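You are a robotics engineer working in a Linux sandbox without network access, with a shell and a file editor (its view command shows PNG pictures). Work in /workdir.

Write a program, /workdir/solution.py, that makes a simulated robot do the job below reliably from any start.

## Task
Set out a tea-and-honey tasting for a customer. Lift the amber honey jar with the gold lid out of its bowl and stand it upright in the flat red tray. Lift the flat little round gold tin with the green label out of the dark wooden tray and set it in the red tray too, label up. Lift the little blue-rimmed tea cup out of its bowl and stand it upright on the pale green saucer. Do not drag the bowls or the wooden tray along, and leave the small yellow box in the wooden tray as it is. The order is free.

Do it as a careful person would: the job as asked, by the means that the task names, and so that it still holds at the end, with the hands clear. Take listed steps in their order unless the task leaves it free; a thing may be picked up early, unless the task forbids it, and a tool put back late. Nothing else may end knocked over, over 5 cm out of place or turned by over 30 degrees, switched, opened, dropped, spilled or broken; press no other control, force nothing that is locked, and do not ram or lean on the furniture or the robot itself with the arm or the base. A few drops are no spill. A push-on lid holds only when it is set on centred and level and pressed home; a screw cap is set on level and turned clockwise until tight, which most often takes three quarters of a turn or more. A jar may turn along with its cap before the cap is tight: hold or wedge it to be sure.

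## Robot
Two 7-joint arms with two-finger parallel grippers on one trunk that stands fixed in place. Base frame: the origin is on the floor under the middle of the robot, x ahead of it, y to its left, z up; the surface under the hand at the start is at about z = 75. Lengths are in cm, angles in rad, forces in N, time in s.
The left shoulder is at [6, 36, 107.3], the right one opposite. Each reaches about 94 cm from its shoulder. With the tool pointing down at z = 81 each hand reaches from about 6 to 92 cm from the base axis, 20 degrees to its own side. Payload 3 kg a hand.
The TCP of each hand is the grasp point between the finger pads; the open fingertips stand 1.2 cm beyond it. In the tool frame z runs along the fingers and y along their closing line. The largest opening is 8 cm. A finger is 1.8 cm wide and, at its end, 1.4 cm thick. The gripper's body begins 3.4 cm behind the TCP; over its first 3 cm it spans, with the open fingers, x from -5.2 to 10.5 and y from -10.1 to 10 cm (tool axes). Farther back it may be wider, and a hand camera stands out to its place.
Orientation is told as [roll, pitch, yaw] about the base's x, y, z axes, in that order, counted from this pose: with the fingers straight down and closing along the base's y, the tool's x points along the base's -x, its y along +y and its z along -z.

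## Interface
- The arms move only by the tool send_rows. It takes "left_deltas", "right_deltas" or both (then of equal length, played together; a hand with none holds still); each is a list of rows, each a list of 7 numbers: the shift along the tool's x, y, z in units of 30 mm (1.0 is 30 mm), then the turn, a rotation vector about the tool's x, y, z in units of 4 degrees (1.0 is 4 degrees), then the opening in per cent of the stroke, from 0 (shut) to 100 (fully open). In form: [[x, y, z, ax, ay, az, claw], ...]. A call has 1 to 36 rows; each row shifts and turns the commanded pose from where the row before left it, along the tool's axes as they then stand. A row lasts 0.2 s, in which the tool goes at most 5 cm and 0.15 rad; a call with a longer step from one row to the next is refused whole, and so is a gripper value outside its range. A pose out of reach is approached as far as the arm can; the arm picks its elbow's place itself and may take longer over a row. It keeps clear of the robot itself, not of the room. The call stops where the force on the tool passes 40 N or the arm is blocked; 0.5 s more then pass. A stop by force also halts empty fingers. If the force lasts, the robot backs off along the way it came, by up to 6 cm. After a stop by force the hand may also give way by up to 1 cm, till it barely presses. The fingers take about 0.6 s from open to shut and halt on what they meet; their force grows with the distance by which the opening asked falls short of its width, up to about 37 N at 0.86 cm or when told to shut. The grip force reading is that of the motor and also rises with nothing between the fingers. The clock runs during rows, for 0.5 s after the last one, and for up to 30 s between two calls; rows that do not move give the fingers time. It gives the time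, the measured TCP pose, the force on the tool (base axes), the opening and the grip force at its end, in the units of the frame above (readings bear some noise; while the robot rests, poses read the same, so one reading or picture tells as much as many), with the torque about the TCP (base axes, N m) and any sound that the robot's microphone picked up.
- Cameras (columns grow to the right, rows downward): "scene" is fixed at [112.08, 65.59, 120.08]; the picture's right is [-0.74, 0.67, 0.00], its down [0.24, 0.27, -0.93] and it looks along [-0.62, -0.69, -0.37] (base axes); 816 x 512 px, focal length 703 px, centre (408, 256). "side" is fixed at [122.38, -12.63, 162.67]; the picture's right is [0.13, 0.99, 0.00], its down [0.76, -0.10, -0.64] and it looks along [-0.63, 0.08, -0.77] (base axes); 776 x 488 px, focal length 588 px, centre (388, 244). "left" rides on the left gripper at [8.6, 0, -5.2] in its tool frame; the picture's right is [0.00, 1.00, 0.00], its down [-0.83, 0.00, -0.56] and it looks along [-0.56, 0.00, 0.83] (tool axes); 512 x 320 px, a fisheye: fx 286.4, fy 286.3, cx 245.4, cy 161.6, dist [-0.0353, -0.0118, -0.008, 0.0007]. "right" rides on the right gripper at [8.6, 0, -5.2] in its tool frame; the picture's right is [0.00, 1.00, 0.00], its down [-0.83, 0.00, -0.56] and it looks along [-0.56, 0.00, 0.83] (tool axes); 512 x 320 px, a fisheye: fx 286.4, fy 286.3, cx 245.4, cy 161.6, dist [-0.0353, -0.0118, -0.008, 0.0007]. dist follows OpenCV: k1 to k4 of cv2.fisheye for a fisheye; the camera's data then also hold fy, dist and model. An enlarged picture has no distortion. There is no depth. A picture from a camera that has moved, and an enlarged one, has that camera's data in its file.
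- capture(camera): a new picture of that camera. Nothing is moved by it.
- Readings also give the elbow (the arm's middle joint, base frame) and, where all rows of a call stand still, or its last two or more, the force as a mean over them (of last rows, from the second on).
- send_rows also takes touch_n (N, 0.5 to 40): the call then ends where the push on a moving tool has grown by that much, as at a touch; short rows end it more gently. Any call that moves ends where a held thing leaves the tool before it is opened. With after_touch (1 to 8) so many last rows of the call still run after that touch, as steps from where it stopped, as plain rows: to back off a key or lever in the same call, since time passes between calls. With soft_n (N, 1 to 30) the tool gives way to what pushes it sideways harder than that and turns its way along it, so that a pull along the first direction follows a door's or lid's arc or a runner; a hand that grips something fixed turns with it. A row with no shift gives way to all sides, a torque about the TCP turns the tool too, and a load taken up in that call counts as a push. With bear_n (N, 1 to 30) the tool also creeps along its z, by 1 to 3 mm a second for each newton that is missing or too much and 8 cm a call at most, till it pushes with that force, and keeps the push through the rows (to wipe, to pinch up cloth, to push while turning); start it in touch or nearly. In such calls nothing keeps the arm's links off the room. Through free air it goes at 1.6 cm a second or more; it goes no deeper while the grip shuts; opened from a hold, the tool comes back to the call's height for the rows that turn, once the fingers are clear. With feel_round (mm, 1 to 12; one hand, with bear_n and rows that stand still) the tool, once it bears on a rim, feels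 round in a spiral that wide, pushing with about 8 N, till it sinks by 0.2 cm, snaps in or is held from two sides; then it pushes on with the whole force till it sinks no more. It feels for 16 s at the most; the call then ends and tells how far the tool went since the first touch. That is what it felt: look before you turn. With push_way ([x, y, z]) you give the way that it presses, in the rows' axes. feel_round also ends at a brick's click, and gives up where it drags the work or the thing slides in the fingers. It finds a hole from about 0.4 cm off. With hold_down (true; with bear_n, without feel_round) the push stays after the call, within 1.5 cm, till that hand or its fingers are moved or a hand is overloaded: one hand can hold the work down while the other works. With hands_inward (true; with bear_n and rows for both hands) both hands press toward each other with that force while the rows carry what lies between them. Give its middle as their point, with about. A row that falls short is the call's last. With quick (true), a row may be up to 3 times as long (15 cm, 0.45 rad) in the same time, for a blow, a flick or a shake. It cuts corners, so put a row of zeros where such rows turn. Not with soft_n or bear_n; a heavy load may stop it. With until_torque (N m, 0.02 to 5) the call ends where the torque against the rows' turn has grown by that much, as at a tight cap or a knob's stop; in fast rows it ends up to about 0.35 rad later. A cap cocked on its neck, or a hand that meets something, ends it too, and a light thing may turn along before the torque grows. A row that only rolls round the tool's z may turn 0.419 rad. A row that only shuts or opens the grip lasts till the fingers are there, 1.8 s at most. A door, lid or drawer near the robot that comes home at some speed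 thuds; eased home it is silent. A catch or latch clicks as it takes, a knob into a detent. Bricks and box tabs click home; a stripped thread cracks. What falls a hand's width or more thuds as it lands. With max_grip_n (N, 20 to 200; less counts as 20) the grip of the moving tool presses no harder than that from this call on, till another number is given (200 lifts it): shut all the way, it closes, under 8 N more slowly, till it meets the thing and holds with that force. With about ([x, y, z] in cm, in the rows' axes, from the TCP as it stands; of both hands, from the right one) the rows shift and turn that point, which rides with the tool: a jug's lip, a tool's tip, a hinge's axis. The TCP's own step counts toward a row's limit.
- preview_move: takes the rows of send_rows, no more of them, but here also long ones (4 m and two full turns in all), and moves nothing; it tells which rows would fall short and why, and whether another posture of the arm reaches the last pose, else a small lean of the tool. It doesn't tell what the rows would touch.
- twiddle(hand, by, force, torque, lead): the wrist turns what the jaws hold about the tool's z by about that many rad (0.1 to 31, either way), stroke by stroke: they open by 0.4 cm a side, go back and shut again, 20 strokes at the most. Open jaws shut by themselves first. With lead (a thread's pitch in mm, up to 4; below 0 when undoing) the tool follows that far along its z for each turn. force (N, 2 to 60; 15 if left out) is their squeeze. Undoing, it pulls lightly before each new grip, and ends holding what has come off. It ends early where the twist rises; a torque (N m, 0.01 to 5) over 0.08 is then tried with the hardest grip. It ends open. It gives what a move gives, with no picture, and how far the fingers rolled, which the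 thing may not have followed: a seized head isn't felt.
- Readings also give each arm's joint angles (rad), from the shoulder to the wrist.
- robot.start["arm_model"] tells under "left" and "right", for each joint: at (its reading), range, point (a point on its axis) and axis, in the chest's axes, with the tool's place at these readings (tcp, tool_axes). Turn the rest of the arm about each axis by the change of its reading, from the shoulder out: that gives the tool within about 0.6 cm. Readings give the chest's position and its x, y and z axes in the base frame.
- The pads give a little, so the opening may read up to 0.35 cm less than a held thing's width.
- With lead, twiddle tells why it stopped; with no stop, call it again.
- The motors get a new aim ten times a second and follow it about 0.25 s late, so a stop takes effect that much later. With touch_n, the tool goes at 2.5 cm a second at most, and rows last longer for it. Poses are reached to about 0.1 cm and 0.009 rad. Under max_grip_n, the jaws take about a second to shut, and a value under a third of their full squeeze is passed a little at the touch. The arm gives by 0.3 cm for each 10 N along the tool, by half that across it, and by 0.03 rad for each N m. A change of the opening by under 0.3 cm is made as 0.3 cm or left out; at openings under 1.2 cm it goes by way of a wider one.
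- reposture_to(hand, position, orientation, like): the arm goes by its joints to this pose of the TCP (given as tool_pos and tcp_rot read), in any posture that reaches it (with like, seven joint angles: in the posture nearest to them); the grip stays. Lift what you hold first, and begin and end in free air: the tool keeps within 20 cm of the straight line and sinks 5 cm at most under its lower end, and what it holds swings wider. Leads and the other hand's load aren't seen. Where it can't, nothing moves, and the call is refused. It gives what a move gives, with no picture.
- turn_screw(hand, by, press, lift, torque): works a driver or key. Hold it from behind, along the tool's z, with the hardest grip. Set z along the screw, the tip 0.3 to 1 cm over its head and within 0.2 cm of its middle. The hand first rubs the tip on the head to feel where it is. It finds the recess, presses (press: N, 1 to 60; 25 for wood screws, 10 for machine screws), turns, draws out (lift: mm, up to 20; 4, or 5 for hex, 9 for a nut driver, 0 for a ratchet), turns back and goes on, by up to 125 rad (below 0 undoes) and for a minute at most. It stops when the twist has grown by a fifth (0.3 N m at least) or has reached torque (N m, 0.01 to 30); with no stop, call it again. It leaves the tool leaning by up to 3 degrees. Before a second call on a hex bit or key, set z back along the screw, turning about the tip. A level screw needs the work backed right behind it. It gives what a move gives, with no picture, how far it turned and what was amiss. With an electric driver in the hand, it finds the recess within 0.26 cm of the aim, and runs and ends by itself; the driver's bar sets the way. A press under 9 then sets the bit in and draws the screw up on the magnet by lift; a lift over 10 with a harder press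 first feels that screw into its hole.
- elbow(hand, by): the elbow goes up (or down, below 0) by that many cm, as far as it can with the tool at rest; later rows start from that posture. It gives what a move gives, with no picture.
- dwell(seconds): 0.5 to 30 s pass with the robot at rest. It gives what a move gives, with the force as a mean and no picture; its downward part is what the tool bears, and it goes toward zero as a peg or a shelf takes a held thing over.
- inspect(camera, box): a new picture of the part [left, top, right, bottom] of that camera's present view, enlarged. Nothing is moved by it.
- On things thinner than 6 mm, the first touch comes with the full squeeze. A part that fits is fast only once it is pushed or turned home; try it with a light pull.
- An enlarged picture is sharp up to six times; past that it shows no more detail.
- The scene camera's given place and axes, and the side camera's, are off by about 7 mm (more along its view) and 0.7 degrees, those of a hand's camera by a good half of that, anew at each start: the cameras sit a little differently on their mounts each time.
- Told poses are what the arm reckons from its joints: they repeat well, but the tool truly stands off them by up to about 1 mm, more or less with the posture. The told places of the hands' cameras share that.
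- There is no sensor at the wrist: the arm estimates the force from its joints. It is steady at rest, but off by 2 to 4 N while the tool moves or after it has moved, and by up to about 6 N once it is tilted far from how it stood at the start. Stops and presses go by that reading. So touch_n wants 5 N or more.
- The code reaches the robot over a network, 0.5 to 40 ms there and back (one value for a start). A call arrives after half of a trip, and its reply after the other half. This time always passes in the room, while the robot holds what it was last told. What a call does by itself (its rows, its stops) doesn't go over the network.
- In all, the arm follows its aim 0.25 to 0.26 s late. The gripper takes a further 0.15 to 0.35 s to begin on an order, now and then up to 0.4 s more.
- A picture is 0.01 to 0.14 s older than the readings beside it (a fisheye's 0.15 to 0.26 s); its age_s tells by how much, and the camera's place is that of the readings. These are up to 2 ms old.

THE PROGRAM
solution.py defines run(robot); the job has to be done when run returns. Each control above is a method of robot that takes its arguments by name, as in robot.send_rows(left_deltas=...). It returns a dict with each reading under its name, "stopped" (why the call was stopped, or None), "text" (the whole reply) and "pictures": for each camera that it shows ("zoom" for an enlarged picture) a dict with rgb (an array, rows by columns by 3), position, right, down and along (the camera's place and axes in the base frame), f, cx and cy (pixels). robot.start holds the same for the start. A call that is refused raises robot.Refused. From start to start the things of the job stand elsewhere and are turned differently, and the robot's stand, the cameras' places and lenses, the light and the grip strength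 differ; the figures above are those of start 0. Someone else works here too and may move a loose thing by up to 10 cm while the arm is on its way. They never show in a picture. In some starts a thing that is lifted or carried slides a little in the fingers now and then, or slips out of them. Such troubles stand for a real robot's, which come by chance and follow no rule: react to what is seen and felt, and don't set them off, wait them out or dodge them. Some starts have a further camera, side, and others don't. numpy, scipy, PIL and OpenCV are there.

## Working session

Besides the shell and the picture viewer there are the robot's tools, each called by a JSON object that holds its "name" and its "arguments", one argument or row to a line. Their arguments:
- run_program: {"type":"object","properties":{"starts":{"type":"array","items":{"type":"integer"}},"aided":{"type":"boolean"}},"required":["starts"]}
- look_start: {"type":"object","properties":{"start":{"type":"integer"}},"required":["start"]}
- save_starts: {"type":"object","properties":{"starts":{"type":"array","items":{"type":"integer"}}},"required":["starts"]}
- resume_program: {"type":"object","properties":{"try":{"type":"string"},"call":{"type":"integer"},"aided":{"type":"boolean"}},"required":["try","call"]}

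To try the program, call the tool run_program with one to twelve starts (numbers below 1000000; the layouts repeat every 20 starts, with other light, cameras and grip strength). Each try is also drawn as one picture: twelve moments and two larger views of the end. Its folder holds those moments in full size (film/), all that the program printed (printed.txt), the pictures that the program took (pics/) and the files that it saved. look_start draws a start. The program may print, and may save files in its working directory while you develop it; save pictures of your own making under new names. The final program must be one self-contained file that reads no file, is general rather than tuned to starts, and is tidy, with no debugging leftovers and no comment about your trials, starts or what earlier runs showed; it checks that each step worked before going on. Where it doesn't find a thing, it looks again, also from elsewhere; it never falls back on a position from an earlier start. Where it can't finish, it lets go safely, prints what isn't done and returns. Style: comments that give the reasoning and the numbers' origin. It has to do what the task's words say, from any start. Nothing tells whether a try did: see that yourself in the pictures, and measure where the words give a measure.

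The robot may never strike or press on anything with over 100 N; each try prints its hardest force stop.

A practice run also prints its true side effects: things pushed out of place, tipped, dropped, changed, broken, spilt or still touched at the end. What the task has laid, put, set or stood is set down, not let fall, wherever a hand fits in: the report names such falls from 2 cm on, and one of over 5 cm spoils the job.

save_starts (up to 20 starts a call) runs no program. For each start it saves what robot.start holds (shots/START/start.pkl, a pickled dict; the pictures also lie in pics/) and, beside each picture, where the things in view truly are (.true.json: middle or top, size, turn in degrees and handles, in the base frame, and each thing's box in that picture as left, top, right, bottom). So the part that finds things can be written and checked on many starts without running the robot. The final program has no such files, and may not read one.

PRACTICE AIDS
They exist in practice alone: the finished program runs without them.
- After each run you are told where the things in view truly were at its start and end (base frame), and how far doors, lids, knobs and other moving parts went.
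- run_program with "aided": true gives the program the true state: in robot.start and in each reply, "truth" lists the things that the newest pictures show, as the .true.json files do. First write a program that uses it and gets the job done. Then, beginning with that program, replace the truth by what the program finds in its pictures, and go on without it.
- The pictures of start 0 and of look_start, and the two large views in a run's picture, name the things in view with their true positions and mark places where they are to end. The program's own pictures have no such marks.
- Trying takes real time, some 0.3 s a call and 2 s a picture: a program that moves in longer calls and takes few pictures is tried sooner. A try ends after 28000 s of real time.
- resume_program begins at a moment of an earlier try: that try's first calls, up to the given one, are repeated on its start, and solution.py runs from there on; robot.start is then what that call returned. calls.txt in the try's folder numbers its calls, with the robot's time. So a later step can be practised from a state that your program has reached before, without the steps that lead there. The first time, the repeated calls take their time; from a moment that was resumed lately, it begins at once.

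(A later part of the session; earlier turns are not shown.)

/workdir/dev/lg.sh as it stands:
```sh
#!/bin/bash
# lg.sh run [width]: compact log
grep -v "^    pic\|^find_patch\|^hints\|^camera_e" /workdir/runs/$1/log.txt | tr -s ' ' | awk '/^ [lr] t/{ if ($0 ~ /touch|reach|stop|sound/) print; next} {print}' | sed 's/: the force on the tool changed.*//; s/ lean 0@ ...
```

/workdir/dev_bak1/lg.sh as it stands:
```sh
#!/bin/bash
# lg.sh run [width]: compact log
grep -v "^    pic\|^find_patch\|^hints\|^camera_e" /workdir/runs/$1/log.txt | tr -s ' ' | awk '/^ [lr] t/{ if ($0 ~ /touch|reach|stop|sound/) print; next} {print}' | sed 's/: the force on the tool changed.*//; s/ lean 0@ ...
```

```bash
cd /workdir/dev; cat s5_job.py
```

```text
# ------------------------------------------------------------------------------------------------
# The job
# ------------------------------------------------------------------------------------------------

# Views from 38 cm onto these points cover all of the counter that the arms reach.
STATIONS = [np.array([x, y, COUNTER]) for x, y in
            ((71, 18), (71, -38), (70, 38), (70, -3), (70, -22), (70, -62), (84, 10), (84, -45))]
# Axes from which a fit finds its way to any lean, up to a tin that stands on its edge.
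LEANING = [UP] + [unit(UP + np.tan(lean * DEG) * level(way * DEG))
                  for lean, step in ((20, 60), (40, 45), (62, 30), (85, 20)) for way in np.arange(0.0, 360.0, step)]
ATTEMPTS = 8  # for each thing


class Stuck(Exception):
    """Looking again and trying again will not help with this thing."""


@dataclass
class Held:
    """What is in the hand, with its top and its axis in tool axes."""
    kind: Kind
    grip: Grip
    top: np.ndarray
    axis: np.ndarray
    askew: bool


class Job:
    def __init__(self, robot):
        self.arms = [Arm(robot, "left"), Arm(robot, "right")]
        self.arm = None      # the one at work; the other keeps out of its way
        self.things = {}     # where each kind was last seen
        self.overviews = []  # the first wide pictures, for a first idea of where things are
        self.held = None
        self.snags = []      # where the fingers met something on their way to the present thing
        self.missed_at = 0 * UP  # where a thing last failed to show from just above
        self.lifted = set()  # what has been in the hand ...
        self.dropped = set()  # ... has slipped out of it and not been set down properly since ...
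        self.done = set()    # ... and was seen on its goal at the last look

    def others(self, kind):
        return [thing for thing in self.things.values() if thing.kind is not kind] + self.snags

    def use(self, arm):
        if self.arm not in (None, arm):
            self.arm.park()
        self.arm = arm
        return arm

    def arm_for(self, point, strictly=False):
        """The arm on that side; near the middle, the one that is at work already will mostly do."""
        if self.arm and not strictly and point[1] * self.arm.mirror > -16:
            return self.arm
        return self.use(self.arms[int(point[1] < 0)])

    # -- finding -----------------------------------------------------------------------------------

    def prepare(self):
        """Calibrate both cameras in place and colour, and take a first view of the counter."""
        for arm, station in zip(self.arms, STATIONS):
            arm.calibrate(station)
            arm.face(station, 38, 25 * DEG)
            arm.gains = white_balance(arm.picture(), station + [10, 0, 0])  # well in from the counter's edge
            self.overviews.append(arm.picture())

    def hints(self, kind, pictures):
        """Where within reach wide pictures suggest that a thing is, the likeliest first."""
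        if kind.circle:
            least, found = 0.08, [
                guess for picture in pictures for raised in (0.4, 1.9)  # in a tray, in a bowl
                for guess in guess_circles(picture, kind, at_height(picture.place, COUNTER + raised + kind.height),
                                           36, count=3)]
        elif kind is WOOD_TRAY:  # shadows and the robot's foot are as dark, but the tin stands in it
            return [Thing(kind, at_height(self.things[TIN].top, COUNTER + kind.height))] if TIN in self.things else []
        else:
            least, found = 0.4, [find_patch(picture, kind, at_height(picture.place, COUNTER + kind.height), 38)
                                 for picture in pictures]
        hints = []
        for score, guess in sorted(found, key=lambda guess: -guess[0]):
            in_reach = min(np.linalg.norm((guess.top - arm.shoulder)[:2]) for arm in self.arms) < 92
            if score > least and in_reach and all(np.linalg.norm(guess.top - hint.top) > 4 for hint in hints):
                hints.append(guess)
        return hints[:3]

    def examine_flat(self, guess, roll):
        """Look down on a tray or saucer within 11 of the guess. Returns it as measured, or None."""
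        kind, arm = guess.kind, self.arm_for(guess.top, strictly=roll > 0)
        arm.face(guess.top, 28, (5 if roll else 22) * DEG, roll)
        picture = arm.picture(hiders=[thing.hull(0.3) for thing in self.things.values() if thing.kind is JAR])
        coloured, thing = find_patch(picture, kind, guess.top, 11)
        thing, edged = fit_outline([picture], thing)
        if coloured < 0.2 or edged < GOOD_FIT:
            return None
        if kind is WOOD_TRAY:
            coloured, box = find_patch(picture, BOX, thing.foot + (kind.floor + BOX.height) * UP, 4.5)
            if coloured < 0.4:
                return None
            self.things[BOX] = box
        return thing

    def examine_round(self, guess, roll):
        """Look closely at a tin, jar or cup within 4 of the guess. Returns it as measured, or None."""
        kind, arm = guess.kind, self.arm_for(guess.top, strictly=roll > 0)
        arm.face(guess.top, 26, (0 if roll else 12) * DEG, roll)  # a slanting view shows a lean best
        pictures = [arm.picture(guess.top, kind.radius + 5)]
        if kind is not JAR:  # its gold is too much like the counter
            guess = centred(pictures[0], guess, kind.radius + 5)
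        thing = measure(pictures, guess, 4 if kind is JAR else 2, LEANING)
        if thing and thing.lean > 0:  # one view leaves two ways in which a circle may lean, so face it
            roll = arm.roll(thing.top, attitude(np.arctan2(thing.axis[1], thing.axis[0]), 0.0))
            arm.face(thing.top, 28, -8 * DEG, np.clip(roll, -15 * DEG, 280 * DEG))
            pictures.append(arm.picture(thing.top, kind.radius + 3))
            thing = measure(pictures, thing, 1.5, LEANING)
        if not thing:
            return None
        # A bowl's sloping sides keep a thing in its middle, and off the counter.
        bowl = BOWL_OF.get(kind)
        if bowl and (bowl not in self.things or (kind not in self.lifted and thing.foot[2] > COUNTER + 0.3)):
            self.things[bowl] = Thing(bowl, at_height(thing.foot, COUNTER + bowl.height))
        return thing

    def guesses(self, kind):
        """Where, and with what roll, to look for a thing: at its last place, around it, then everywhere."""
        last = self.things.get(kind)
        first = [last] if last else self.hints(kind, self.overviews)
        yield from ((guess, 0.0) for guess in first)
        for roll in np.array([0, 90, 180, 270] if first else []) * DEG:
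            self.arm_for(first[0].top, strictly=True).face(first[0].top, 28, 5 * DEG, roll)
            near = [guess for guess in self.hints(kind, [self.arm.picture()])
                    if 3 < np.linalg.norm(guess.top - first[0].top) < 16]
            yield from ((guess, roll) for guess in near + first[:bool(roll)])
        for station in STATIONS:
            self.arm_for(station, strictly=True).face(station, 34, 22 * DEG)
            yield from ((guess, 0.0) for guess in self.hints(kind, [self.arm.picture()]))

    def locate(self, kind):
        for guess, roll in self.guesses(kind):
            thing = (self.examine_round if kind.circle else self.examine_flat)(guess, roll)
            if thing:
                if np.linalg.norm(thing.top - self.things.get(kind, thing).top) > 0.7:
                    self.snags = []  # it may have been this thing that the fingers met
                self.things[kind] = thing
                return thing
        raise Stuck(f"the {kind.name} was not found")

    # -- picking up --------------------------------------------------------------------------------

    def plan(self, thing, places):
        """The cheapest way to pick a thing that also lets it be stood at one of the places, or None."""
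        things = self.others(thing.kind)
        # Where the hand cannot lean as far as the tin does, it takes it askew; let go, it sinks flat.
        slacks = (0, 18, 35) if thing.kind is TIN and thing.lean > 0 else (0,)
        arms = sorted(self.arms, key=lambda arm: np.linalg.norm(thing.top - arm.shoulder))
        for arm, slack in product(arms, slacks):
            taken, options = righted(thing, slack * DEG), []
            for grip in grips_for(thing.kind):
                if sum(option[0] < grip.cost + 0.5 for option in options) >= 2:
                    break  # the remaining grips can hardly do better
                if slack and (grip.opening < 6.2 or grip.depth < 0.4):
                    continue  # askew it is 6 wide, and that only about its middle
                cost, *pick = best_pose(arm, grip, taken.top, things, taken.axis)
                if np.isfinite(cost):
                    more, *place = best_pose(arm, grip, places[0], things, costs=places[1])
                    options.append((grip.cost + cost + more, grip, pick, place))
            for cost, grip, pick, place in sorted(options, key=lambda option: option[0])[:10]:
                if np.isfinite(cost) and arm.can_follow([arm.raised(*pick), pick, place]):
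                    return Plan(arm, grip, taken.axis, *pick)
        return None

    def approach(self, thing, plan):
        """Hover just off a thing, and look whether it is still there.

        From so near, the camera's error hardly counts. Returns by how much to correct its place.
        """
        arm = self.use(plan.arm)
        arm.travel(plan.tcp + plan.grip.stroke * plan.axis, plan.turn, plan.grip.opening)
        seen = measure([arm.picture(thing.top, thing.kind.radius + 2)], thing, 2, [thing.axis])
        if not seen and np.linalg.norm(thing.top - self.missed_at) < 0.5:
            return np.zeros(3)  # it has since been seen here again, so it is this view that is at fault
        if not seen or np.linalg.norm(seen.top - thing.top) > 0.8:
            self.missed_at = thing.top
            raise Setback(f"the {thing.kind.name} does not show where it was")
        return at_height(seen.top - thing.top, 0)

    def pick(self, thing, plan):
        arm, grip, turn = plan.arm, plan.grip, plan.turn
        tcp = plan.tcp + self.approach(thing, plan)
        arm.move([(tcp + (grip.stroke - 1) * plan.axis, turn)])
        for _ in range(2):  # one touch may be the force estimate's doing; a second is real
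            if arm.move([(tcp, turn)], step=0.4, touch=TOUCH) or np.linalg.norm(arm.tcp - tcp) < 0.4:
                break
            arm.shift(0.5 * plan.axis)
        else:
            self.snags += [Thing(SNAG, arm.tcp + turn @ [0, side * (grip.opening / 2 + 1.2), TIP])
                           for side in (-1, 1) if not grip.inside]
            arm.move([(tcp + grip.stroke * plan.axis, turn)], step=1.0)
            raise Setback(f"the hand met something on its way in to the {thing.kind.name}")
        # A thing that is taken askew hangs lower, and counts as an upright one that has sagged.
        top = plan.tcp + turn @ grip.top
        droop = ((top - thing.hull()) @ plan.axis).max() - thing.kind.height
        self.held = Held(thing.kind, grip, grip.top + (tcp - arm.tcp - droop * plan.axis) @ turn,
                         plan.axis @ turn, askew=droop > 0.2)
        self.snags = []
        self.lifted.add(thing.kind)
        arm.set_opening(CUP_SPREAD if grip.inside else 0.0)
        self.check_hold()

    # -- carrying and setting down -----------------------------------------------------------------

    def load(self):
        """The held thing as it hangs in the hand now."""
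        arm, held = self.arm, self.held
        return Thing(held.kind, arm.tcp + arm.turn @ held.top, arm.turn @ held.axis)

    def check_hold(self):
        arm, load = self.arm, self.load()
        if self.held.grip.inside:
            holding = CUP_ENTRY + 0.2 < arm.width < CUP_SPREAD - 0.12
        else:  # a jar that has sagged hangs by its lid, which is 0.8 narrower
            holding = -1.3 < arm.width - 2 * load.kind.radius < 0.5 and arm.squeeze > 8
        if not holding:
            self.held = None
            self.dropped.add(load.kind)
            self.things[load.kind] = Thing(load.kind, at_height(load.top, COUNTER + 0.5 + load.kind.height))
            raise Setback(f"the {load.kind.name} is not in the fingers")

    def watch_load(self):
        """Check the hold and look whether the load has sagged. Returns the picture."""
        self.check_hold()
        picture = self.arm.picture()
        drop = None if self.held.kind is CUP else sag(picture, self.load())
        if drop is not None and drop > 0.3:
            self.held.top = self.held.top - drop * self.held.axis
        return picture

    def goal_moved(self, goal):
        """Look past the load at its goal. If that is no longer where it was, note its new place."""
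        arm, picture = self.arm, self.watch_load()
        if goal is None:
            return False
        for stepped_back in (False, True):
            picture.hide([thing.hull(0.3) for thing in [self.load(), *self.others(self.held.kind)]
                          if thing.kind in GOAL_OF])
            coloured, seen = find_patch(picture, goal.kind, goal.top, 14, before=goal)
            if coloured > 0.15:
                if not stepped_back and (np.linalg.norm(seen.top - goal.top)
                                         + 10 * abs(np.sin(seen.yaw - goal.yaw))) < 0.9:
                    return False
                self.things[goal.kind] = seen
                return True
            if not stepped_back:  # the only side that the camera does not see is behind the hand
                self.carry(arm.tcp - 7 * unit(at_height(arm.turn[:, 0], 0)), arm.turn, goal.top[2])
                picture = self.watch_load()
        raise Setback(f"the {goal.kind.name} is out of sight")

    def carry(self, tcp, turn, above=COUNTER):
        """Lift the load and take it low to over this pose, halting now and then to see how it hangs."""
        arm, load = self.arm, self.load()
        kind = load.kind
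        way = low_way(kind, load.top, tcp + turn @ self.held.top, self.others(kind))
        way[:, 2] = np.maximum(way[:, 2], above + CARRY_GAP[kind])
        upright = tipped(load.axis).T @ arm.turn
        rolls = np.linspace(arm.roll(arm.tcp, upright), arm.roll(tcp, turn), len(way))
        turns = attitude(arm.bearing(way) + arm.mirror * rolls, self.held.grip.tilt)
        free = arm.shift((way[0, 2] - load.hull()[:, 2].min()) * UP, step=1.5)
        for leg in np.array_split(np.arange(len(way)), -(-len(way) // 7)):
            self.watch_load()
            free = free and arm.move([(way[i] + kind.height * UP - turns[i] @ self.held.top, turns[i])
                                      for i in range(max(leg[0] - 1, 0), leg[-1] + 1)], step=2.6, rest=1)
        self.check_hold()
        if not free:
            raise Setback(f"the hand was stopped while carrying the {kind.name}")

    def lower(self, goal):
        """Lower the load till it stands. False if its goal was moved from under it meanwhile."""
        arm, floor = self.arm, COUNTER + (goal.kind.floor if goal else 0.0)
        for _ in range(5):
            height = arm.tcp[2]
            # Short rows, since a stop takes effect a quarter of a second late.
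            touched = not arm.shift(min(floor - 0.7 - self.load().foot[2], -0.6) * UP, step=0.14, touch=TOUCH)
            if self.goal_moved(goal):
                return False
            # A touch well above the floor may be the force estimate's doing, unless it comes again at once.
            if touched and (self.load().foot[2] < floor + 0.4 or height - arm.tcp[2] < 0.3):
                break
        return True

    def release(self):
        load, held = self.load(), self.held
        self.things[load.kind], self.held = replace(load, axis=UP), None
        if not held.askew:
            self.dropped.discard(load.kind)
        self.arm.set_opening(held.grip.opening)
        self.arm.shift(5 * UP, step=1.2)

    def places(self, kind, goal, near):
        """Where to stand a thing: on its goal, or, with none, on the bare counter near a point."""
        if goal:
            return places_on(goal, kind, self.others(kind))
        return free_places(near, kind, self.others(kind), self.overviews)

    def deliver(self, goal):
        """Stand the load on its goal, following that if it is moved; with no goal, on the counter."""
        kind, near = self.held.kind, self.things[GOAL_OF[self.held.kind]].top
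        for _ in range(6):
            goal = goal and self.things[goal.kind]
            tops, costs = self.places(kind, goal, near)
            cost, tcp, turn = best_pose(self.arm, self.held.grip, tops, self.others(kind), costs=costs)
            if np.isinf(cost):
                break
            self.carry(tcp, turn)
            if not self.goal_moved(goal) and self.lower(goal):
                return self.release()
        raise Setback(f"there is no place for the {kind.name} within reach")

    def let_go(self):
        """Get rid of a load safely: on free counter, or failing that on whatever is beneath it."""
        try:
            if self.held:
                self.deliver(None)
        except Setback:
            if self.held:
                self.arm.shift((COUNTER - self.load().foot[2]) * UP, step=0.14, touch=TOUCH)
                self.release()

    # -- the whole ---------------------------------------------------------------------------------

    def attempt(self, kind):
        """Look at a thing and its goal. True if it stands there; else try once to bring it there."""
        self.done.discard(kind)
        goal = self.locate(GOAL_OF[kind])
        thing = self.locate(kind)
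        in_place = stands_on(thing, goal)
        if not in_place or kind in self.dropped:
            if goal.kind is RED_TRAY:
                self.locate(WOOD_TRAY)  # it is around the tin, and under the jar's way
            thing = seated(thing, self.others(kind))
            # If no grip serves both ends of the way, it goes by the counter, for a new grip or the other arm.
            for target in [goal] if in_place else [goal, None]:
                plan = self.plan(thing, self.places(kind, target, goal.top))
                if plan:
                    self.pick(thing, plan)
                    self.deliver(target)
                    return False
        if not in_place:
            raise Stuck(f"no grip fits the {kind.name}")
        self.done.add(kind)
        return True

    def settle(self, kind):
        """Keep at a thing till it is seen to stand on its goal. Returns whether it stood there at once."""
        self.snags = []
        for attempt in range(ATTEMPTS):
            try:
                if self.attempt(kind):
                    return attempt == 0
            except Setback as setback:
                print(f"Looking again, as {setback}.")
                self.let_go()
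            except Stuck as reason:
                print(f"Leaving the {kind.name} for now, as {reason}.")
                break
        return False

    def run(self):
        self.prepare()
        for kind in (CUP, JAR):  # the hand has to keep clear of them and their bowls from the first
            try:
                self.locate(kind)
            except (Setback, Stuck) as trouble:
                print(f"Going on, though {trouble}.")
        # The job ends with a round in which all is seen in place without being touched.
        for _ in range(3):
            if all([self.settle(kind) for kind in GOAL_OF]):
                break
        self.arm.park()


def run(robot):
    job = Job(robot)
    try:
        job.run()
    except (Setback, robot.Refused) as trouble:
        print(f"Giving up: {trouble}")
        job.let_go()
    for kind, goal in GOAL_OF.items():
        if kind not in job.done:
            print(f"Not done: the {kind.name} does not stand on the {goal.name}.")
```

{"name": "run_program", "arguments": {
  "starts": [28,25,21,27],
  "aided": true
}}

```text
start 28: the program ran to its end; ended at 52 s after 40 calls; force stops 0; side effects: none; picture: runs/017_start28/film.png
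truly, at the start (base frame, cm): honey jar middle [74.0, 29.3, 81.6], turned -90.0 degrees; void card tray bed top [74.0, -10.0, 75.4], turned -90.0 degrees; sample tea tin middle [70.0, 12.3, 76.9], turned -90.0 degrees; tea cup middle [71.0, -30.7, 77.8], turned -90.0 degrees; saucer middle [73.5, -52.7, 75.6], turned 99.0 degrees; tea sample box middle [77.3, 12.3, 77.6], turned -90.0 degrees; tea bowl middle [71.0, -30.7, 77.9], turned -90.0 degrees; void card tray middle [74.0, -10.0, 75.6], turned -90.0 degrees
truly, at the end (base frame, cm): honey jar middle [74.0, 29.3, 81.6], turned -90.0 degrees; void card tray bed top [74.0, -10.0, 75.4], turned -90.0 degrees; sample tea tin middle [69.2, 9.4, 76.9], turned -87.0 degrees; tea cup middle [71.0, -30.7, 77.8], turned -90.0 degrees; saucer middle [73.5, -52.7, 75.6], turned 99.0 degrees; tea sample box middle [77.3, 12.3, 77.6], turned -90.0 degrees; tin tray middle [74.0, 12.3, 76.5], turned -90.0 degrees; open gift box front flap middle [96.2, 7.0, 91.2], turned to 100.0 degrees (shut 0.0, open 170.0); tea bowl middle [74.0, 29.3, 77.9], turned -90.0 degrees; tea bowl middle [71.0, -30.7, 77.9], turned -90.0 degrees; void card tray middle [74.0, -10.0, 75.6], turned -90.0 degrees; tea box sleeve middle [92.0, 30.0, 75.1], turned -92.0 degrees; open gift box middle [103.0, 7.0, 81.5], turned -90.0 degrees; open gift box rear flap middle [109.8, 7.0, 91.2], turned to 100.0 degrees (shut 0.0, open 170.0); weighing bowl middle [95.0, -46.0, 77.6], turned -90.0 degrees; tea box sleeve middle [99.5, 29.6, 75.1], turned -92.0 degrees
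truly, parts that move: open gift box front flap turns from 0 (shut) to 170 (open) degrees: 100 at the start, 100 to 100 on the way, 100 at the end; open gift box rear flap turns from 0 (shut) to 170 (open) degrees: 100 at the start, 100 to 100 on the way, 100 at the end

start 25: the program ran to its end; ended at 180 s after 108 calls; force stops 0; side effects: none; picture: runs/017_start25/film.png
truly, at the start (base frame, cm): honey jar middle [74.0, 34.3, 81.6], turned -90.0 degrees; void card tray bed top [74.0, -5.0, 75.4], turned -90.0 degrees; sample tea tin middle [70.0, 17.3, 76.9], turned -90.0 degrees; tea cup middle [71.0, -25.7, 77.8], turned -90.0 degrees; saucer middle [66.9, -58.4, 75.6], turned -119.0 degrees; tea sample box middle [77.3, 17.3, 77.6], turned -90.0 degrees; tin tray middle [74.0, 17.3, 76.5], turned -90.0 degrees; tea bowl middle [74.0, 34.3, 77.9], turned -90.0 degrees; tea bowl middle [71.0, -25.7, 77.9], turned -90.0 degrees; open gift box front flap middle [96.2, 12.0, 91.2], turned to 100.0 degrees (shut 0.0, open 170.0); void card tray middle [74.0, -5.0, 75.6], turned -90.0 degrees; tea box sleeve middle [92.0, 35.0, 75.1], turned -92.0 degrees
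truly, at the end (base frame, cm): honey jar middle [74.0, 34.3, 81.6], turned -90.0 degrees; void card tray bed top [74.0, -5.0, 75.4], turned -90.0 degrees; sample tea tin middle [73.8, -7.7, 76.9], turned -25.0 degrees; tea cup middle [71.0, -25.7, 77.8], turned -90.0 degrees; saucer middle [66.9, -58.4, 75.6], turned -119.0 degrees; tea sample box middle [77.3, 17.3, 77.6], turned -90.0 degrees; void card tray middle [74.0, -5.0, 75.6], turned -90.0 degrees; tea bowl middle [71.0, -25.7, 77.9], turned -90.0 degrees; tea carton middle [93.0, -11.0, 77.5], turned -97.0 degrees; open gift box front flap middle [96.2, 12.0, 91.2], turned to 100.0 degrees (shut 0.0, open 170.0); tin tray middle [74.0, 17.3, 76.5], turned -90.0 degrees; tea carton middle [105.0, -11.0, 77.5], turned -94.0 degrees; weighing bowl middle [95.0, -41.0, 77.6], turned -90.0 degrees; bamboo tea scoop middle [100.0, -28.0, 76.0], turned -90.0 degrees; open gift box middle [103.0, 12.0, 81.5], turned -90.0 degrees; tea tin lid middle [103.0, -54.0, 85.1], turned -90.0 degrees
truly, parts that move: open gift box front flap turns from 0 (shut) to 170 (open) degrees: 100 at the start, 100 to 100 on the way, 100 at the end; open gift box rear flap turns from 0 (shut) to 170 (open) degrees: 100 at the start, 100 to 100 on the way, 100 at the end

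start 21: the program ran to its end; ended at 208 s after 143 calls; force stops 0; side effects: tin tray was pushed out of place; picture: runs/017_start21/film.png
truly, at the start (base frame, cm): honey jar middle [74.0, 39.4, 81.6], turned -90.0 degrees; void card tray bed top [74.0, 0.0, 75.4], turned -90.0 degrees; sample tea tin middle [70.0, 22.3, 76.9], turned -90.0 degrees; tea cup middle [71.0, -20.6, 77.8], turned -90.0 degrees; saucer middle [70.6, -54.7, 75.6], turned -80.0 degrees; tea sample box middle [77.3, 22.3, 77.6], turned -90.0 degrees; tea bowl middle [71.0, -20.6, 77.9], turned -90.0 degrees; tin tray middle [74.0, 22.3, 76.5], turned -90.0 degrees; tea bowl middle [74.0, 39.4, 77.9], turned -90.0 degrees; open gift box front flap middle [96.2, 17.0, 91.2], turned to 100.0 degrees (shut 0.0, open 170.0); void card tray middle [74.0, 0.0, 75.6], turned -90.0 degrees; weighing bowl middle [95.0, -36.0, 77.6], turned -90.0 degrees; tea box sleeve middle [92.0, 40.0, 75.1], turned -92.0 degrees
truly, at the end (base frame, cm): honey jar middle [74.0, 39.4, 81.6], turned -90.0 degrees; void card tray bed top [74.0, 0.0, 75.4], turned -90.0 degrees; sample tea tin middle [69.9, 3.3, 78.1], turned -105.0 degrees; tea cup middle [71.0, -20.6, 77.8], turned -90.0 degrees; saucer middle [70.6, -54.7, 75.6], turned -80.0 degrees; tea sample box middle [75.3, -3.1, 78.8], turned -117.0 degrees; tea tin lid middle [103.0, -49.0, 85.1], turned -90.0 degrees; weighing bowl middle [95.0, -36.0, 77.6], turned -90.0 degrees; tea tin middle [103.0, -49.0, 80.3], turned -90.0 degrees; air conditioner remote minus key middle [92.0, -61.1, 76.8], slid to -0.0 (shut 0.0, open 0.2); tea bowl middle [74.0, 39.4, 77.9], turned -90.0 degrees; air conditioner remote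 plus key middle [94.4, -62.2, 76.8], slid to -0.0 (shut 0.0, open 0.2); air conditioner remote power key middle [96.7, -63.3, 76.8], slid to -0.0 (shut 0.0, open 0.2); tea scale tare key middle [107.2, -39.4, 77.8], slid to -0.0 (shut 0.0, open 0.2); air conditioner remote middle [96.0, -63.0, 75.8], turned -115.0 degrees; tea bowl middle [71.0, -20.6, 77.9], turned -90.0 degrees
truly, parts that move: open gift box front flap turns from 0 (shut) to 170 (open) degrees: 100 at the start, 100 to 100 on the way, 100 at the end; open gift box rear flap turns from 0 (shut) to 170 (open) degrees: 100 at the start, 100 to 100 on the way, 100 at the end; air conditioner remote minus key slides from 0 (shut) to 2 (open) mm: -0 at the start, -0 to -0 on the way, -0 at the end; air conditioner remote plus key slides from 0 (shut) to 2 (open) mm: -0 at the start, -0 to -0 on the way, -0 at the end; tea scale tare key slides from 0 (shut) to 2 (open) mm: -0 at the start, -0 to -0 on the way, -0 at the end; air conditioner remote power key slides from 0 (shut) to 2 (open) mm: -0 at the start, -0 to -0 on the way, -0 at the end

start 27: the program ran to its end; ended at 133 s after 94 calls; force stops 0; side effects: farm puck on the floor; farm puck was dropped, not set down; picture: runs/017_start27/film.png
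truly, at the start (base frame, cm): honey jar middle [79.0, 39.3, 81.6], turned -90.0 degrees; void card tray bed top [79.0, 0.0, 75.4], turned -90.0 degrees; sample tea tin middle [75.0, 22.3, 76.9], turned -90.0 degrees; tea cup middle [76.0, -20.7, 77.8], turned -90.0 degrees; saucer middle [82.4, -57.4, 75.6], turned 129.0 degrees; tea sample box middle [82.3, 22.3, 77.6], turned -90.0 degrees; tea bowl middle [76.0, -20.7, 77.9], turned -90.0 degrees; tin tray middle [79.0, 22.3, 76.5], turned -90.0 degrees; void card tray middle [79.0, 0.0, 75.6], turned -90.0 degrees; tea bowl middle [79.0, 39.3, 77.9], turned -90.0 degrees; weighing bowl middle [100.0, -36.0, 77.6], turned -90.0 degrees
truly, at the end (base frame, cm): honey jar middle [79.0, 39.3, 81.6], turned -90.0 degrees; void card tray bed top [79.0, 0.0, 75.4], turned -90.0 degrees; sample tea tin middle [73.8, 22.5, 1.5], turned -91.0 degrees; tea cup middle [76.0, -20.7, 77.8], turned -90.0 degrees; saucer middle [82.4, -57.4, 75.6], turned 129.0 degrees; tea sample box middle [82.3, 22.3, 77.6], turned -90.0 degrees; tea tin lid middle [108.0, -49.0, 85.1], turned -90.0 degrees; weighing bowl middle [100.0, -36.0, 77.6], turned -90.0 degrees; air conditioner remote minus key middle [97.0, -61.2, 76.8], slid to -0.0 (shut 0.0, open 0.2); tea tin middle [108.0, -49.0, 80.3], turned -90.0 degrees; air conditioner remote plus key middle [99.4, -62.3, 76.8], slid to -0.0 (shut 0.0, open 0.2); tea bowl middle [79.0, 39.3, 77.9], turned -90.0 degrees; air conditioner remote power key middle [101.7, -63.4, 76.8], slid to -0.0 (shut 0.0, open 0.2); air conditioner remote middle [101.0, -63.0, 75.8], turned -115.0 degrees; tea bowl middle [76.0, -20.7, 77.9], turned -90.0 degrees; tea scale tare key middle [112.2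, -39.4, 77.8], slid to -0.0 (shut 0.0, open 0.2)
truly, parts that move: open gift box front flap turns from 0 (shut) to 170 (open) degrees: 100 at the start, 100 to 100 on the way, 100 at the end; air conditioner remote minus key slides from 0 (shut) to 2 (open) mm: -0 at the start, -0 to -0 on the way, -0 at the end; open gift box rear flap turns from 0 (shut) to 170 (open) degrees: 100 at the start, 100 to 100 on the way, 100 at the end; air conditioner remote plus key slides from 0 (shut) to 2 (open) mm: -0 at the start, -0 to -0 on the way, -0 at the end; air conditioner remote power key slides from 0 (shut) to 2 (open) mm: -0 at the start, -0 to -0 on the way, -0 at the end; tea scale tare key slides from 0 (shut) to 2 (open) mm: -0 at the start, -0 to -0 on the way, -0 at the end
```

```bash
cd /workdir; cat dev/lg2.sh; for s in 28 25 21 27; do echo "=== $s"; grep -c . runs/017_start$s/log.txt; dev/lg2.sh 017_start$s 170 | head -70; done
```

```text
#!/bin/bash
bash /workdir/dev/lg.sh $1 ${2:-150} | uniq -c | sed 's/^ *1 //' | tail -n +10 | grep -v "^share\|^let_go\|examine.*red tray\|examine.*wooden tray"
=== 28
82
examine -> <honey jar [74.09 29.34 86.49]> (2.1s)
settle tea tin
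examine -> <tea tin [69.97 12.39 78.4 ]> (1.4s)
plan -> [left G(25 d1.18 o7.0) [69.97 12.39 77.22] R(h-10 t25) ax0]
 T tin [69.2, 9.4, 76.9] tilt 0 z [75.4, 78.4] yaw -87.0
PRINT Looking again, as the tea tin does not show where it was.
examine -> <tea tin [69.16 9.47 78.43]> (1.3s)
      2  preview right hand would fall short: row 2, 3, 4 (row 2: the arm would meet the other arm; short by 4.8 cm and 0.07 rad; another posture of the arm reaches the last pose
plan -> None (1.4s)
plan -> None
PRINT Leaving the tea tin for now, as no grip fits the tea tin.
PRINT Not done: the tea tin does not stand on the red tray.
=== 25
200
examine -> <honey jar [73.98 34.43 86.51]> (1.9s)
settle tea tin
examine -> <tea tin [69.83 17.48 78.19]> (1.4s)
plan -> [left G(20 d1.21 o7.0) [69.83 17.48 77.19] R(h-16 t20) ax0]
approach -> [ 0.17 -0.08 0. ]
 l t 43.1 n 9 [69.99, 17.41, 77.18] F [-0.1, -1.0, 1.1] w 7.03 g 0.2 q6 0.12 touch 
carry [68.96 9.69 76.78] R(h-23 t20)
 T tin [70.0, 17.4, 80.6] tilt 0 z [79.1, 82.1] yaw -90.0
sag pic12 -> 0.30
 T tin [69.6, 13.6, 80.9] tilt 0 z [79.4, 82.4] yaw -93.0
sag pic13 -> 0.05
 T tin [69.0, 9.7, 81.0] tilt 0 z [79.5, 82.5] yaw -97.0
DROP
 T tin [69.5, 8.6, 77.8] tilt 47 z [74.2, 81.5] yaw -40.0
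PRINT Looking again, as the tea tin is not in the fingers.
examine -> <tea tin [69.58 7.67 78.8 ] lean 48@-88> (4.0s)
plan -> [left G(30 d1.16 o7.0) [69.55 8.53 78.02] R(h-102 t20) ax48] (6.3s)
approach -> [ 0. -0.06 0. ]
 l t 108.8 n 9 [69.6, 8.49, 77.98] F [1.8, 2.5, 0.6] w 6.97 g 0.0 q6 1.20 touch 
carry [69.32 14.4 76.8 ] R(h-19 t30)
 T tin [69.6, 8.6, 82.1] tilt 47 z [78.4, 85.8] yaw -40.0
sag pic19 -> 0.20
 T tin [69.3, 11.3, 80.7] tilt 1 z [79.2, 82.3] yaw -178.0
 T tin [69.3, 14.3, 80.8] tilt 1 z [79.2, 82.3] yaw 35.0
DROP
 T tin [69.6, 15.1, 76.9] tilt 0 z [75.4, 78.4] yaw 39.0
PRINT Looking again, as the tea tin is not in the fingers.
examine -> <tea tin [69.42 15.3 78.23]> (1.4s)
plan -> [left G(45 d-0.13 o5.8) [69.42 15.3 78.53] R(h32 t45) ax0]
approach -> [ 0.16 -0.05 0. ]
 l t 151.0 n 6 [69.62, 15.36, 78.6] F [1.2, 0.5, 3.0] w 5.8 g 0.0 q6 0.68 touch 
 T tin [69.5, 15.3, 76.9] tilt 0 z [75.4, 78.4] yaw 39.0
carry [74.07 -7.84 78.53] R(h-33 t45)
 T tin [69.4, 15.3, 80.7] tilt 0 z [79.2, 82.2] yaw 39.0
sag pic24 -> 1.35
 T tin [70.9, 8.1, 82.1] tilt 0 z [80.6, 83.6] yaw 20.0
sag pic25 -> None
 T tin [72.5, -0.6, 80.3] tilt 0 z [78.8, 81.8] yaw -4.0
sag pic26 -> None
 T tin [73.9, -7.8, 80.2] tilt 0 z [78.7, 81.7] yaw -25.0
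sag pic27 -> None
lower <red tray [74.08 -4.84 76.2 ]>
 l t 165.1 n 20 [74.01, -7.9, 79.38] F [-0.7, -0.8, 1.8] w 5.06 g 25.9 q6 0.05 touch 
 T tin [73.9, -7.8, 77.7] tilt 0 z [76.2, 79.2] yaw -25.0
sag pic28 -> None
 l t 166.7 n 5 [74.04, -7.8, 78.73] F [0.4, -0.2, 1.3] w 5.06 g 26.0 q6 0.04 touch 
 T tin [73.9, -7.7, 77.0] tilt 0 z [75.5, 78.6] yaw -25.0
sag pic29 -> None
 l t 168.4 n 5 [74.06, -7.8, 78.59] F [0.2, 1.0, 5.6] w 5.06 g 25.6 q6 0.04 touch 
sag pic30 -> None
 l t 169.9 n 5 [74.08, -7.8, 78.6] F [-0.8, 0.0, 1.0] w 5.06 g 25.7 q6 0.04 touch STOP 4 (left hand)
sag pic31 -> None
release 
examine -> <tea tin [73.74 -7.59 78.24]> (1.6s)
=== 21
275
examine -> <honey jar [74. 39.31 86.47]> (2.0s)
settle tea tin
examine -> <tea tin [69.83 22.36 78.32]> (1.4s)
plan -> [left G(15 d1.26 o7.0) [69.83 22.36 77.14] R(h-12 t15) ax0]
approach -> [ 0.18 -0.02 0. ]
 l t 41.7 n 9 [69.97, 22.43, 77.11] F [-0.1, 0.4, 1.5] w 7.0 g 0.1 q6 0.22 touch 
carry [69.18 25.64 76.71] R(h-9 t15)
 T tin [70.1, 22.3, 80.8] tilt 0 z [79.3, 82.3] yaw -90.0
sag pic12 -> 0.15
 T tin [69.3, 25.7, 80.7] tilt 1 z [79.2, 82.2] yaw -87.0
DROP
 T tin [69.3, 25.7, 76.9] tilt 0 z [75.4, 78.4] yaw -87.0
PRINT Looking again, as the tea tin is not in the fingers.
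examine -> <tea tin [69.11 25.67 78.36]> (1.6s)
plan -> [left G(20 d1.21 o7.0) [69.11 25.67 77.19] R(h1 t20) ax0] (1.8s)
approach -> [0.16 0.02 0. ]
 l t 70.3 n 9 [69.28, 25.77, 77.18] F [0.6, -0.7, 0.8] w 7.0 g 0.1 q6 0.08 touch 
 T box [77.4, 22.1, 77.6] tilt 0 z [75.4, 79.9] yaw -89.0
 T wood [74.1, 22.1, 76.5] tilt 0 z [75.0, 78.0] yaw -89.0
carry [69.99 17.12 76.78] R(h-17 t20)
 T tin [69.1, 25.6, 80.6] tilt 0 z [79.1, 82.1] yaw -85.0
 T box [77.3, 22.1, 81.3] tilt 0 z [79.0, 83.6] yaw -89.0
 T wood [74.0, 22.1, 80.2] tilt 0 z [78.6, 81.7] yaw -89.0
sag pic17 -> 0.05
 T tin [69.5, 21.2, 80.7] tilt 0 z [79.2, 82.3] yaw -92.0
 T box [77.2, 16.6, 81.5] tilt 0 z [79.2, 83.7] yaw -98.0
 T wood [73.9, 17.0, 80.3] tilt 0 z [78.8, 81.9] yaw -98.0
sag pic18 -> -0.05
 T tin [69.7, 17.0, 80.7] tilt 0 z [79.2, 82.3] yaw -100.0
 T box [76.6, 11.2, 81.5] tilt 0 z [79.3, 83.8] yaw -107.0
 T wood [73.4, 12.2, 80.4] tilt 0 z [78.8, 81.9] yaw -107.0
DROP
 T tin [69.7, 17.1, 77.4] tilt 7 z [75.5, 79.2] yaw -101.0
 T box [76.6, 12.0, 78.7] tilt 7 z [76.0, 81.5] yaw -107.0
 T wood [73.5, 12.4, 77.5] tilt 7 z [75.0, 80.1] yaw -107.0
PRINT Looking again, as the tea tin is not in the fingers.
examine -> <tea tin [69.7 17.3 78.86] lean 7@93> (4.2s)
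plan -> [left G(15 d1.26 o7.0) [69.71 17.15 77.61] R(h-14 t18) ax7]
approach -> [0.04 0.02 0. ]
 l t 115.3 n 9 [69.78, 17.15, 77.65] F [0.7, 0.1, 2.0] w 6.97 g 0.1 q6 0.19 touch 
 T box [76.5, 11.7, 78.8] tilt 7 z [76.1, 81.5] yaw -107.0
 T wood [73.3, 12.0, 77.6] tilt 7 z [75.0, 80.2] yaw -107.0
carry [70.12 3.64 76.78] R(h-27 t15)
 T tin [69.5, 17.0, 80.9] tilt 7 z [79.0, 82.7] yaw -97.0
 T box [76.5, 11.7, 82.1] tilt 7 z [79.5, 84.8] yaw -107.0
 T wood [73.3, 12.1, 81.0] tilt 7 z [78.5, 83.4] yaw -108.0
sag pic24 -> 0.00
 T tin [69.7, 10.3, 82.6] tilt 1 z [81.1, 84.2] yaw -102.0
 T box [76.1, 4.3, 83.2] tilt 1 z [80.8, 85.5] yaw -112.0
 T wood [73.0, 5.1, 82.1] tilt 1 z [80.4, 83.8] yaw -113.0
sag pic25 -> 0.05
 T tin [69.8, 3.5, 78.9] tilt 1 z [77.3, 80.4] yaw -107.0
 T box [75.6, -3.1, 79.4] tilt 2 z [77.0, 81.7] yaw -117.0
 T wood [72.5, -2.0, 78.3] tilt 2 z [76.6, 80.0] yaw -118.0
DROP
 T tin [69.9, 3.3, 78.1] tilt 0 z [76.6, 79.6] yaw -105.0
 T box [75.3, -3.1, 78.8] tilt 0 z [76.6, 81.1] yaw -117.0
 T wood [72.5, -2.0, 77.7] tilt 0 z [76.2, 79.2] yaw -118.0
PRINT Looking again, as the tea tin is not in the fingers.
examine -> None
examine -> None
examine -> None
examine -> None
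PRINT Leaving the tea tin for now, as the red tray was not found.
PRINT Not done: the tea tin does not stand on the red tray.
=== 27
151
examine -> <honey jar [79.19 39.38 86.35]> (1.9s)
settle tea tin
examine -> <tea tin [75.03 22.35 78.19]> (1.4s)
plan -> [left G(25 d1.18 o7.0) [75.03 22.35 77.22] R(h-11 t25) ax0]
approach -> [-0.03 -0.05 0. ]
 l t 42.2 n 9 [74.95, 22.37, 77.14] F [0.7, 1.6, 1.6] w 6.99 g 0.1 q6 0.04 touch 
carry [70.15 22.46 76.74] R(h-12 t25)
 T tin [75.0, 22.3, 80.7] tilt 0 z [79.2, 82.2] yaw -90.0
sag pic12 -> 0.20
 T tin [70.3, 22.4, 80.7] tilt 0 z [79.2, 82.3] yaw -91.0
DROP
 T tin [73.8, 22.5, 1.5] tilt 0 z [0.0, 3.0] yaw -91.0
PRINT Looking again, as the tea tin is not in the fingers.
      4 examine -> None
PRINT Leaving the tea tin for now, as the tea tin was not found.
PRINT Not done: the tea tin does not stand on the red tray.
```

```bash
cd /workdir/dev; cat ed.py h.py dbg.py; tail -5 ../runs/017_start28/calls.txt; ls ../runs/017_start28
```

```text
def sub(f,*pairs):
    s=open(f).read()
    for a,b in zip(pairs[::2],pairs[1::2]):
        assert s.count(a)==1,(f,a,s.count(a)); s=s.replace(a,b)
    open(f,'w').write(s)
def cut(f,a,b,new):
    s=open(f).read(); i=s.index(a); j=s.index(b,i) if b else len(s); open(f,'w').write(s[:i]+new+s[j:])
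import sys,glob,pickle,time
sys.path.insert(0,'/workdir/dev')
exec(''.join(open(f).read() for f in sorted(glob.glob('/workdir/dev/s[0-9]_*.py'))))
from mos import mosaic
from lib0 import ori
NAME={TIN:'sample tea tin',JAR:'honey jar',CUP:'tea cup',BOWL:'tea bowl',SAUCER:'saucer',RED_TRAY:'void card tray',WOOD_TRAY:'tin tray',BOX:'tea sample box'}
def raw(run,tag): return pickle.load(open(f'{run}/p_{tag}.pkl','rb'))
def pose(d,h): return np.array(d['read'][h+'_tool_pos']),ori(*d['read'][h+'_tcp_rot'])
_cal={}
def cal(run,h):
    if (run,h) not in _cal:
        for t in('pads0_','pads1_'):
            try: d=raw(run,t+h)
            except FileNotFoundError: break
            e=camera_error(Picture(d),*pose(d,h))
            if e is not None: break
        p=Picture(raw(run,'survey_'+h)); g=COUNTER_RGB/(np.nanmedian(p.sample(p.rgb,grid(np.array([78,p.place[1],75]),12,.5,np.diag([1,2,1]))),(0,1))-4)
        _cal[run,h]=e,g
    return _cal[run,h]
def pic(run,tag,held=None):
    h='right' if 'cup' in tag or 'right' in tag else 'left'; d=raw(run,tag); e,g=cal(run,h); p,R=pose(d,h); w=d['read'][h+'_width']/2
    if e is None: e=np.zeros(3)
    hid=[np.array([[x,s*(w+y),z] for x in(-1.2,1.2) for y,z in((-.2,1.4),(1.6,1.4),(-.2,-1),(3,-2),(3,-3.4),(1,-3.4))])@R.T+p for s in(-1,1)]
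    if held:
        c=true(d,held)[0]; hid.append(np.concatenate([c+level(np.arange(0,6.3,.3))*(held.radius+.3)-k*UP for k in(0,held.height)]))
    P=Picture(d,R@e,g,hid); P.d=d; return P
def true(d,kind): return [np.r_[t['centre'][:2],t['foot_top_z'][1]] for t in d['truth'] if t['name']==NAME[kind]]
def q(run,n,mask=True):
    d=pickle.load(open(f'/workdir/runs/{run}/q{n:03d}.pkl','rb')); s=d['shot']; s['rgb']=cv2.imdecode(s['rgb'],1)[:,:,::-1]; p=Picture(s,d['shift'],d['gains']); p.d=d
    if mask: p.rgb[np.unpackbits(d['hidden'])[:p.light.size].reshape(p.light.shape)>0]=np.nan; p.hide([])
    return p
def show(p,things=(),tag=''):
    im=p.shot['rgb'][:,:,::-1].copy(); m=np.isnan(p.light); im[m]=im[m]*.6+np.array([100,0,100])*.8
    for t in things:
        if t is None: continue
        if len(t.kind.half)==1: P=np.r_[t.hull(),t.top+t.kind.circle*level(np.arange(0,6.28,.15))@tipped(t.axis).T]
        else: G=grid(t.top,14,.2).reshape(-1,3); P=G[abs(t.outside(G))<.1]
        for u in p.project(P): cv2.circle(im,(int(u[0]),int(u[1])),1,(0,0,255),-1)
    cv2.putText(im,str(tag),(4,18),0,.6,(0,255,0),2); return im


# ---- development wrapper (not part of the final program)
import builtins, pickle, functools, time as _time
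np.set_printoptions(precision=2, suppress=True, linewidth=200)
_LOG = open('log.txt', 'w')
def _log(*a): builtins.print(*a, file=_LOG, flush=True)
def print(*a): builtins.print(*a); _log('PRINT', *a)
_N = {'honey jar':'jar','sample tea tin':'tin','tea cup':'cup','saucer':'saucer','void card tray':'red','tin tray':'wood','tea sample box':'box','tea bowl':'bowl'}
class _R:
    def __init__(s, r): s.r = r; s.start = r.start; s.Refused = r.Refused; s.n = 0; s.prev = {}; s.truth(r.start)
    def truth(s, o):
        for t in o.get('truth') or []:
            if t['name'] in _N:
                k = _N[t['name']] + ('LR'[t['centre'][1] < 0] if t['name'] == 'tea bowl' else ''); v = np.r_[t['centre'], t['tilt'] / 10]
                if k not in s.prev or abs(v - s.prev[k]).max() > .15: _log('      T', k, t['centre'], 'tilt', t['tilt'], 'z', t['foot_top_z'], 'yaw', t['yaw']); s.prev[k] = v
    def send_rows(s, **k):
        o = s.r.send_rows(**k); h = 'left' if 'left_deltas' in k else 'right'
        _log('   ', h[0], 't', o['time_s'], 'n', len(k[h + '_deltas']), o[h + '_tool_pos'], 'F', o[h + '_force'], 'w', o[h + '_width'], 'g', o[h + '_grasp_force'], 'q6 %.2f' % o[h + '_joint angles'][5], 'touch' * ('touch_n' in k), (o['stopped'] or '')[:90], *[l[:200] for l in o['text'].split('\n') if 'reach' in l or 'sound' in l or 'heard' in l])
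        s.truth(o); return o
    def preview_move(s, **k):
        o = s.r.preview_move(**k)
        if 'short' in o['text']: _log('    preview', o['text'][:200])
        return o
    def __getattr__(s, n): return getattr(s.r, n)
def _fmt(x):
    if isinstance(x, Thing): return '<%s %s lean %.0f@%.0f yaw %.0f>' % (x.kind.name, x.top, x.lean / DEG, np.arctan2(x.axis[1], x.axis[0]) / DEG, x.yaw / DEG)
    if isinstance(x, Plan): return _fmt([x.arm, x.grip, x.tcp, x.turn, 'ax%.0f' % (lean_of(x.axis) / DEG)])
    if isinstance(x, Kind): return x.name
    if isinstance(x, Arm): return x.side
    if isinstance(x, Grip): return 'G(%.0f d%.2f o%.1f%s)' % (x.tilt / DEG, x.depth, x.opening, ' in' * x.inside)
    if isinstance(x, Picture): return 'pic%s' % getattr(x, 'n', '')
    if isinstance(x, np.ndarray): return 'R(h%.0f t%.0f)' % (np.arctan2(x[1, 0], x[0, 0]) / DEG, np.arccos(min(1, -x[2, 2])) / DEG) if x.shape == (3, 3) else str(x) if x.size < 5 else 'arr%s' % (x.shape,)
    if isinstance(x, (list, tuple)): return '[' + ' '.join(map(_fmt, x[:5])) + ']'
    if isinstance(x, float): return '%.2f' % x
    return '' if isinstance(x, Job) else str(x)
def _wrap(f, pre=False):
    @functools.wraps(f)
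    def g(*a, **k):
        if pre: _log(f.__name__, *map(_fmt, a))
        t = _time.process_time(); o = f(*a, **k)
        if not pre: _log(f.__name__, *map(_fmt, a[:2]), '->', _fmt(o), '(%.1fs)' % (_time.process_time() - t))
        return o
    return g
for _n in ('examine_flat', 'examine_round', 'plan', 'approach', 'hints'): setattr(Job, _n, _wrap(getattr(Job, _n)))
for _n in ('carry', 'lower', 'release', 'let_go', 'settle'): setattr(Job, _n, _wrap(getattr(Job, _n), True))
sag = _wrap(sag); _fo = fit_outline
def fit_outline(p, g, **k):
    o = _fo(p, g, **k)
    if not g.kind.circle: _log('share %.2f' % o[1])
    return o
_x = 0; camera_error = _wrap(camera_error); find_patch = _wrap(find_patch)
_pic = Arm.picture
def _picture(s, *a, **k):
    p = _pic(s, *a, **k); s.robot.n += 1; p.n = s.robot.n; _log('    pic', p.n, 'zoom' if a else '')
    d = dict(p.shot); d['rgb'] = cv2.imencode('.png', d['rgb'][:, :, ::-1])[1]
    pickle.dump(dict(shot=d, shift=s.turn @ s.camera_error, gains=s.gains, tcp=s.tcp, turn=s.turn, width=s.width, hidden=np.packbits(np.isnan(p.light))), open('q%03d.pkl' % p.n, 'wb'))
    return p
Arm.picture = _picture
_run = run
def run(robot): _run(_R(robot))
36 49.2 s send_rows
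37 50.3 s send_rows
38 50.4 s capture
39 52.0 s preview_move
40 52.0 s preview_move
calls.txt
film
film.png
log.txt
pics
printed.txt
q001.pkl
q002.pkl
q003.pkl
q004.pkl
q005.pkl
q006.pkl
q007.pkl
q008.pkl
q009.pkl
q010.pkl
q011.pkl
q012.pkl
q013.pkl
q014.pkl
solution.py
```

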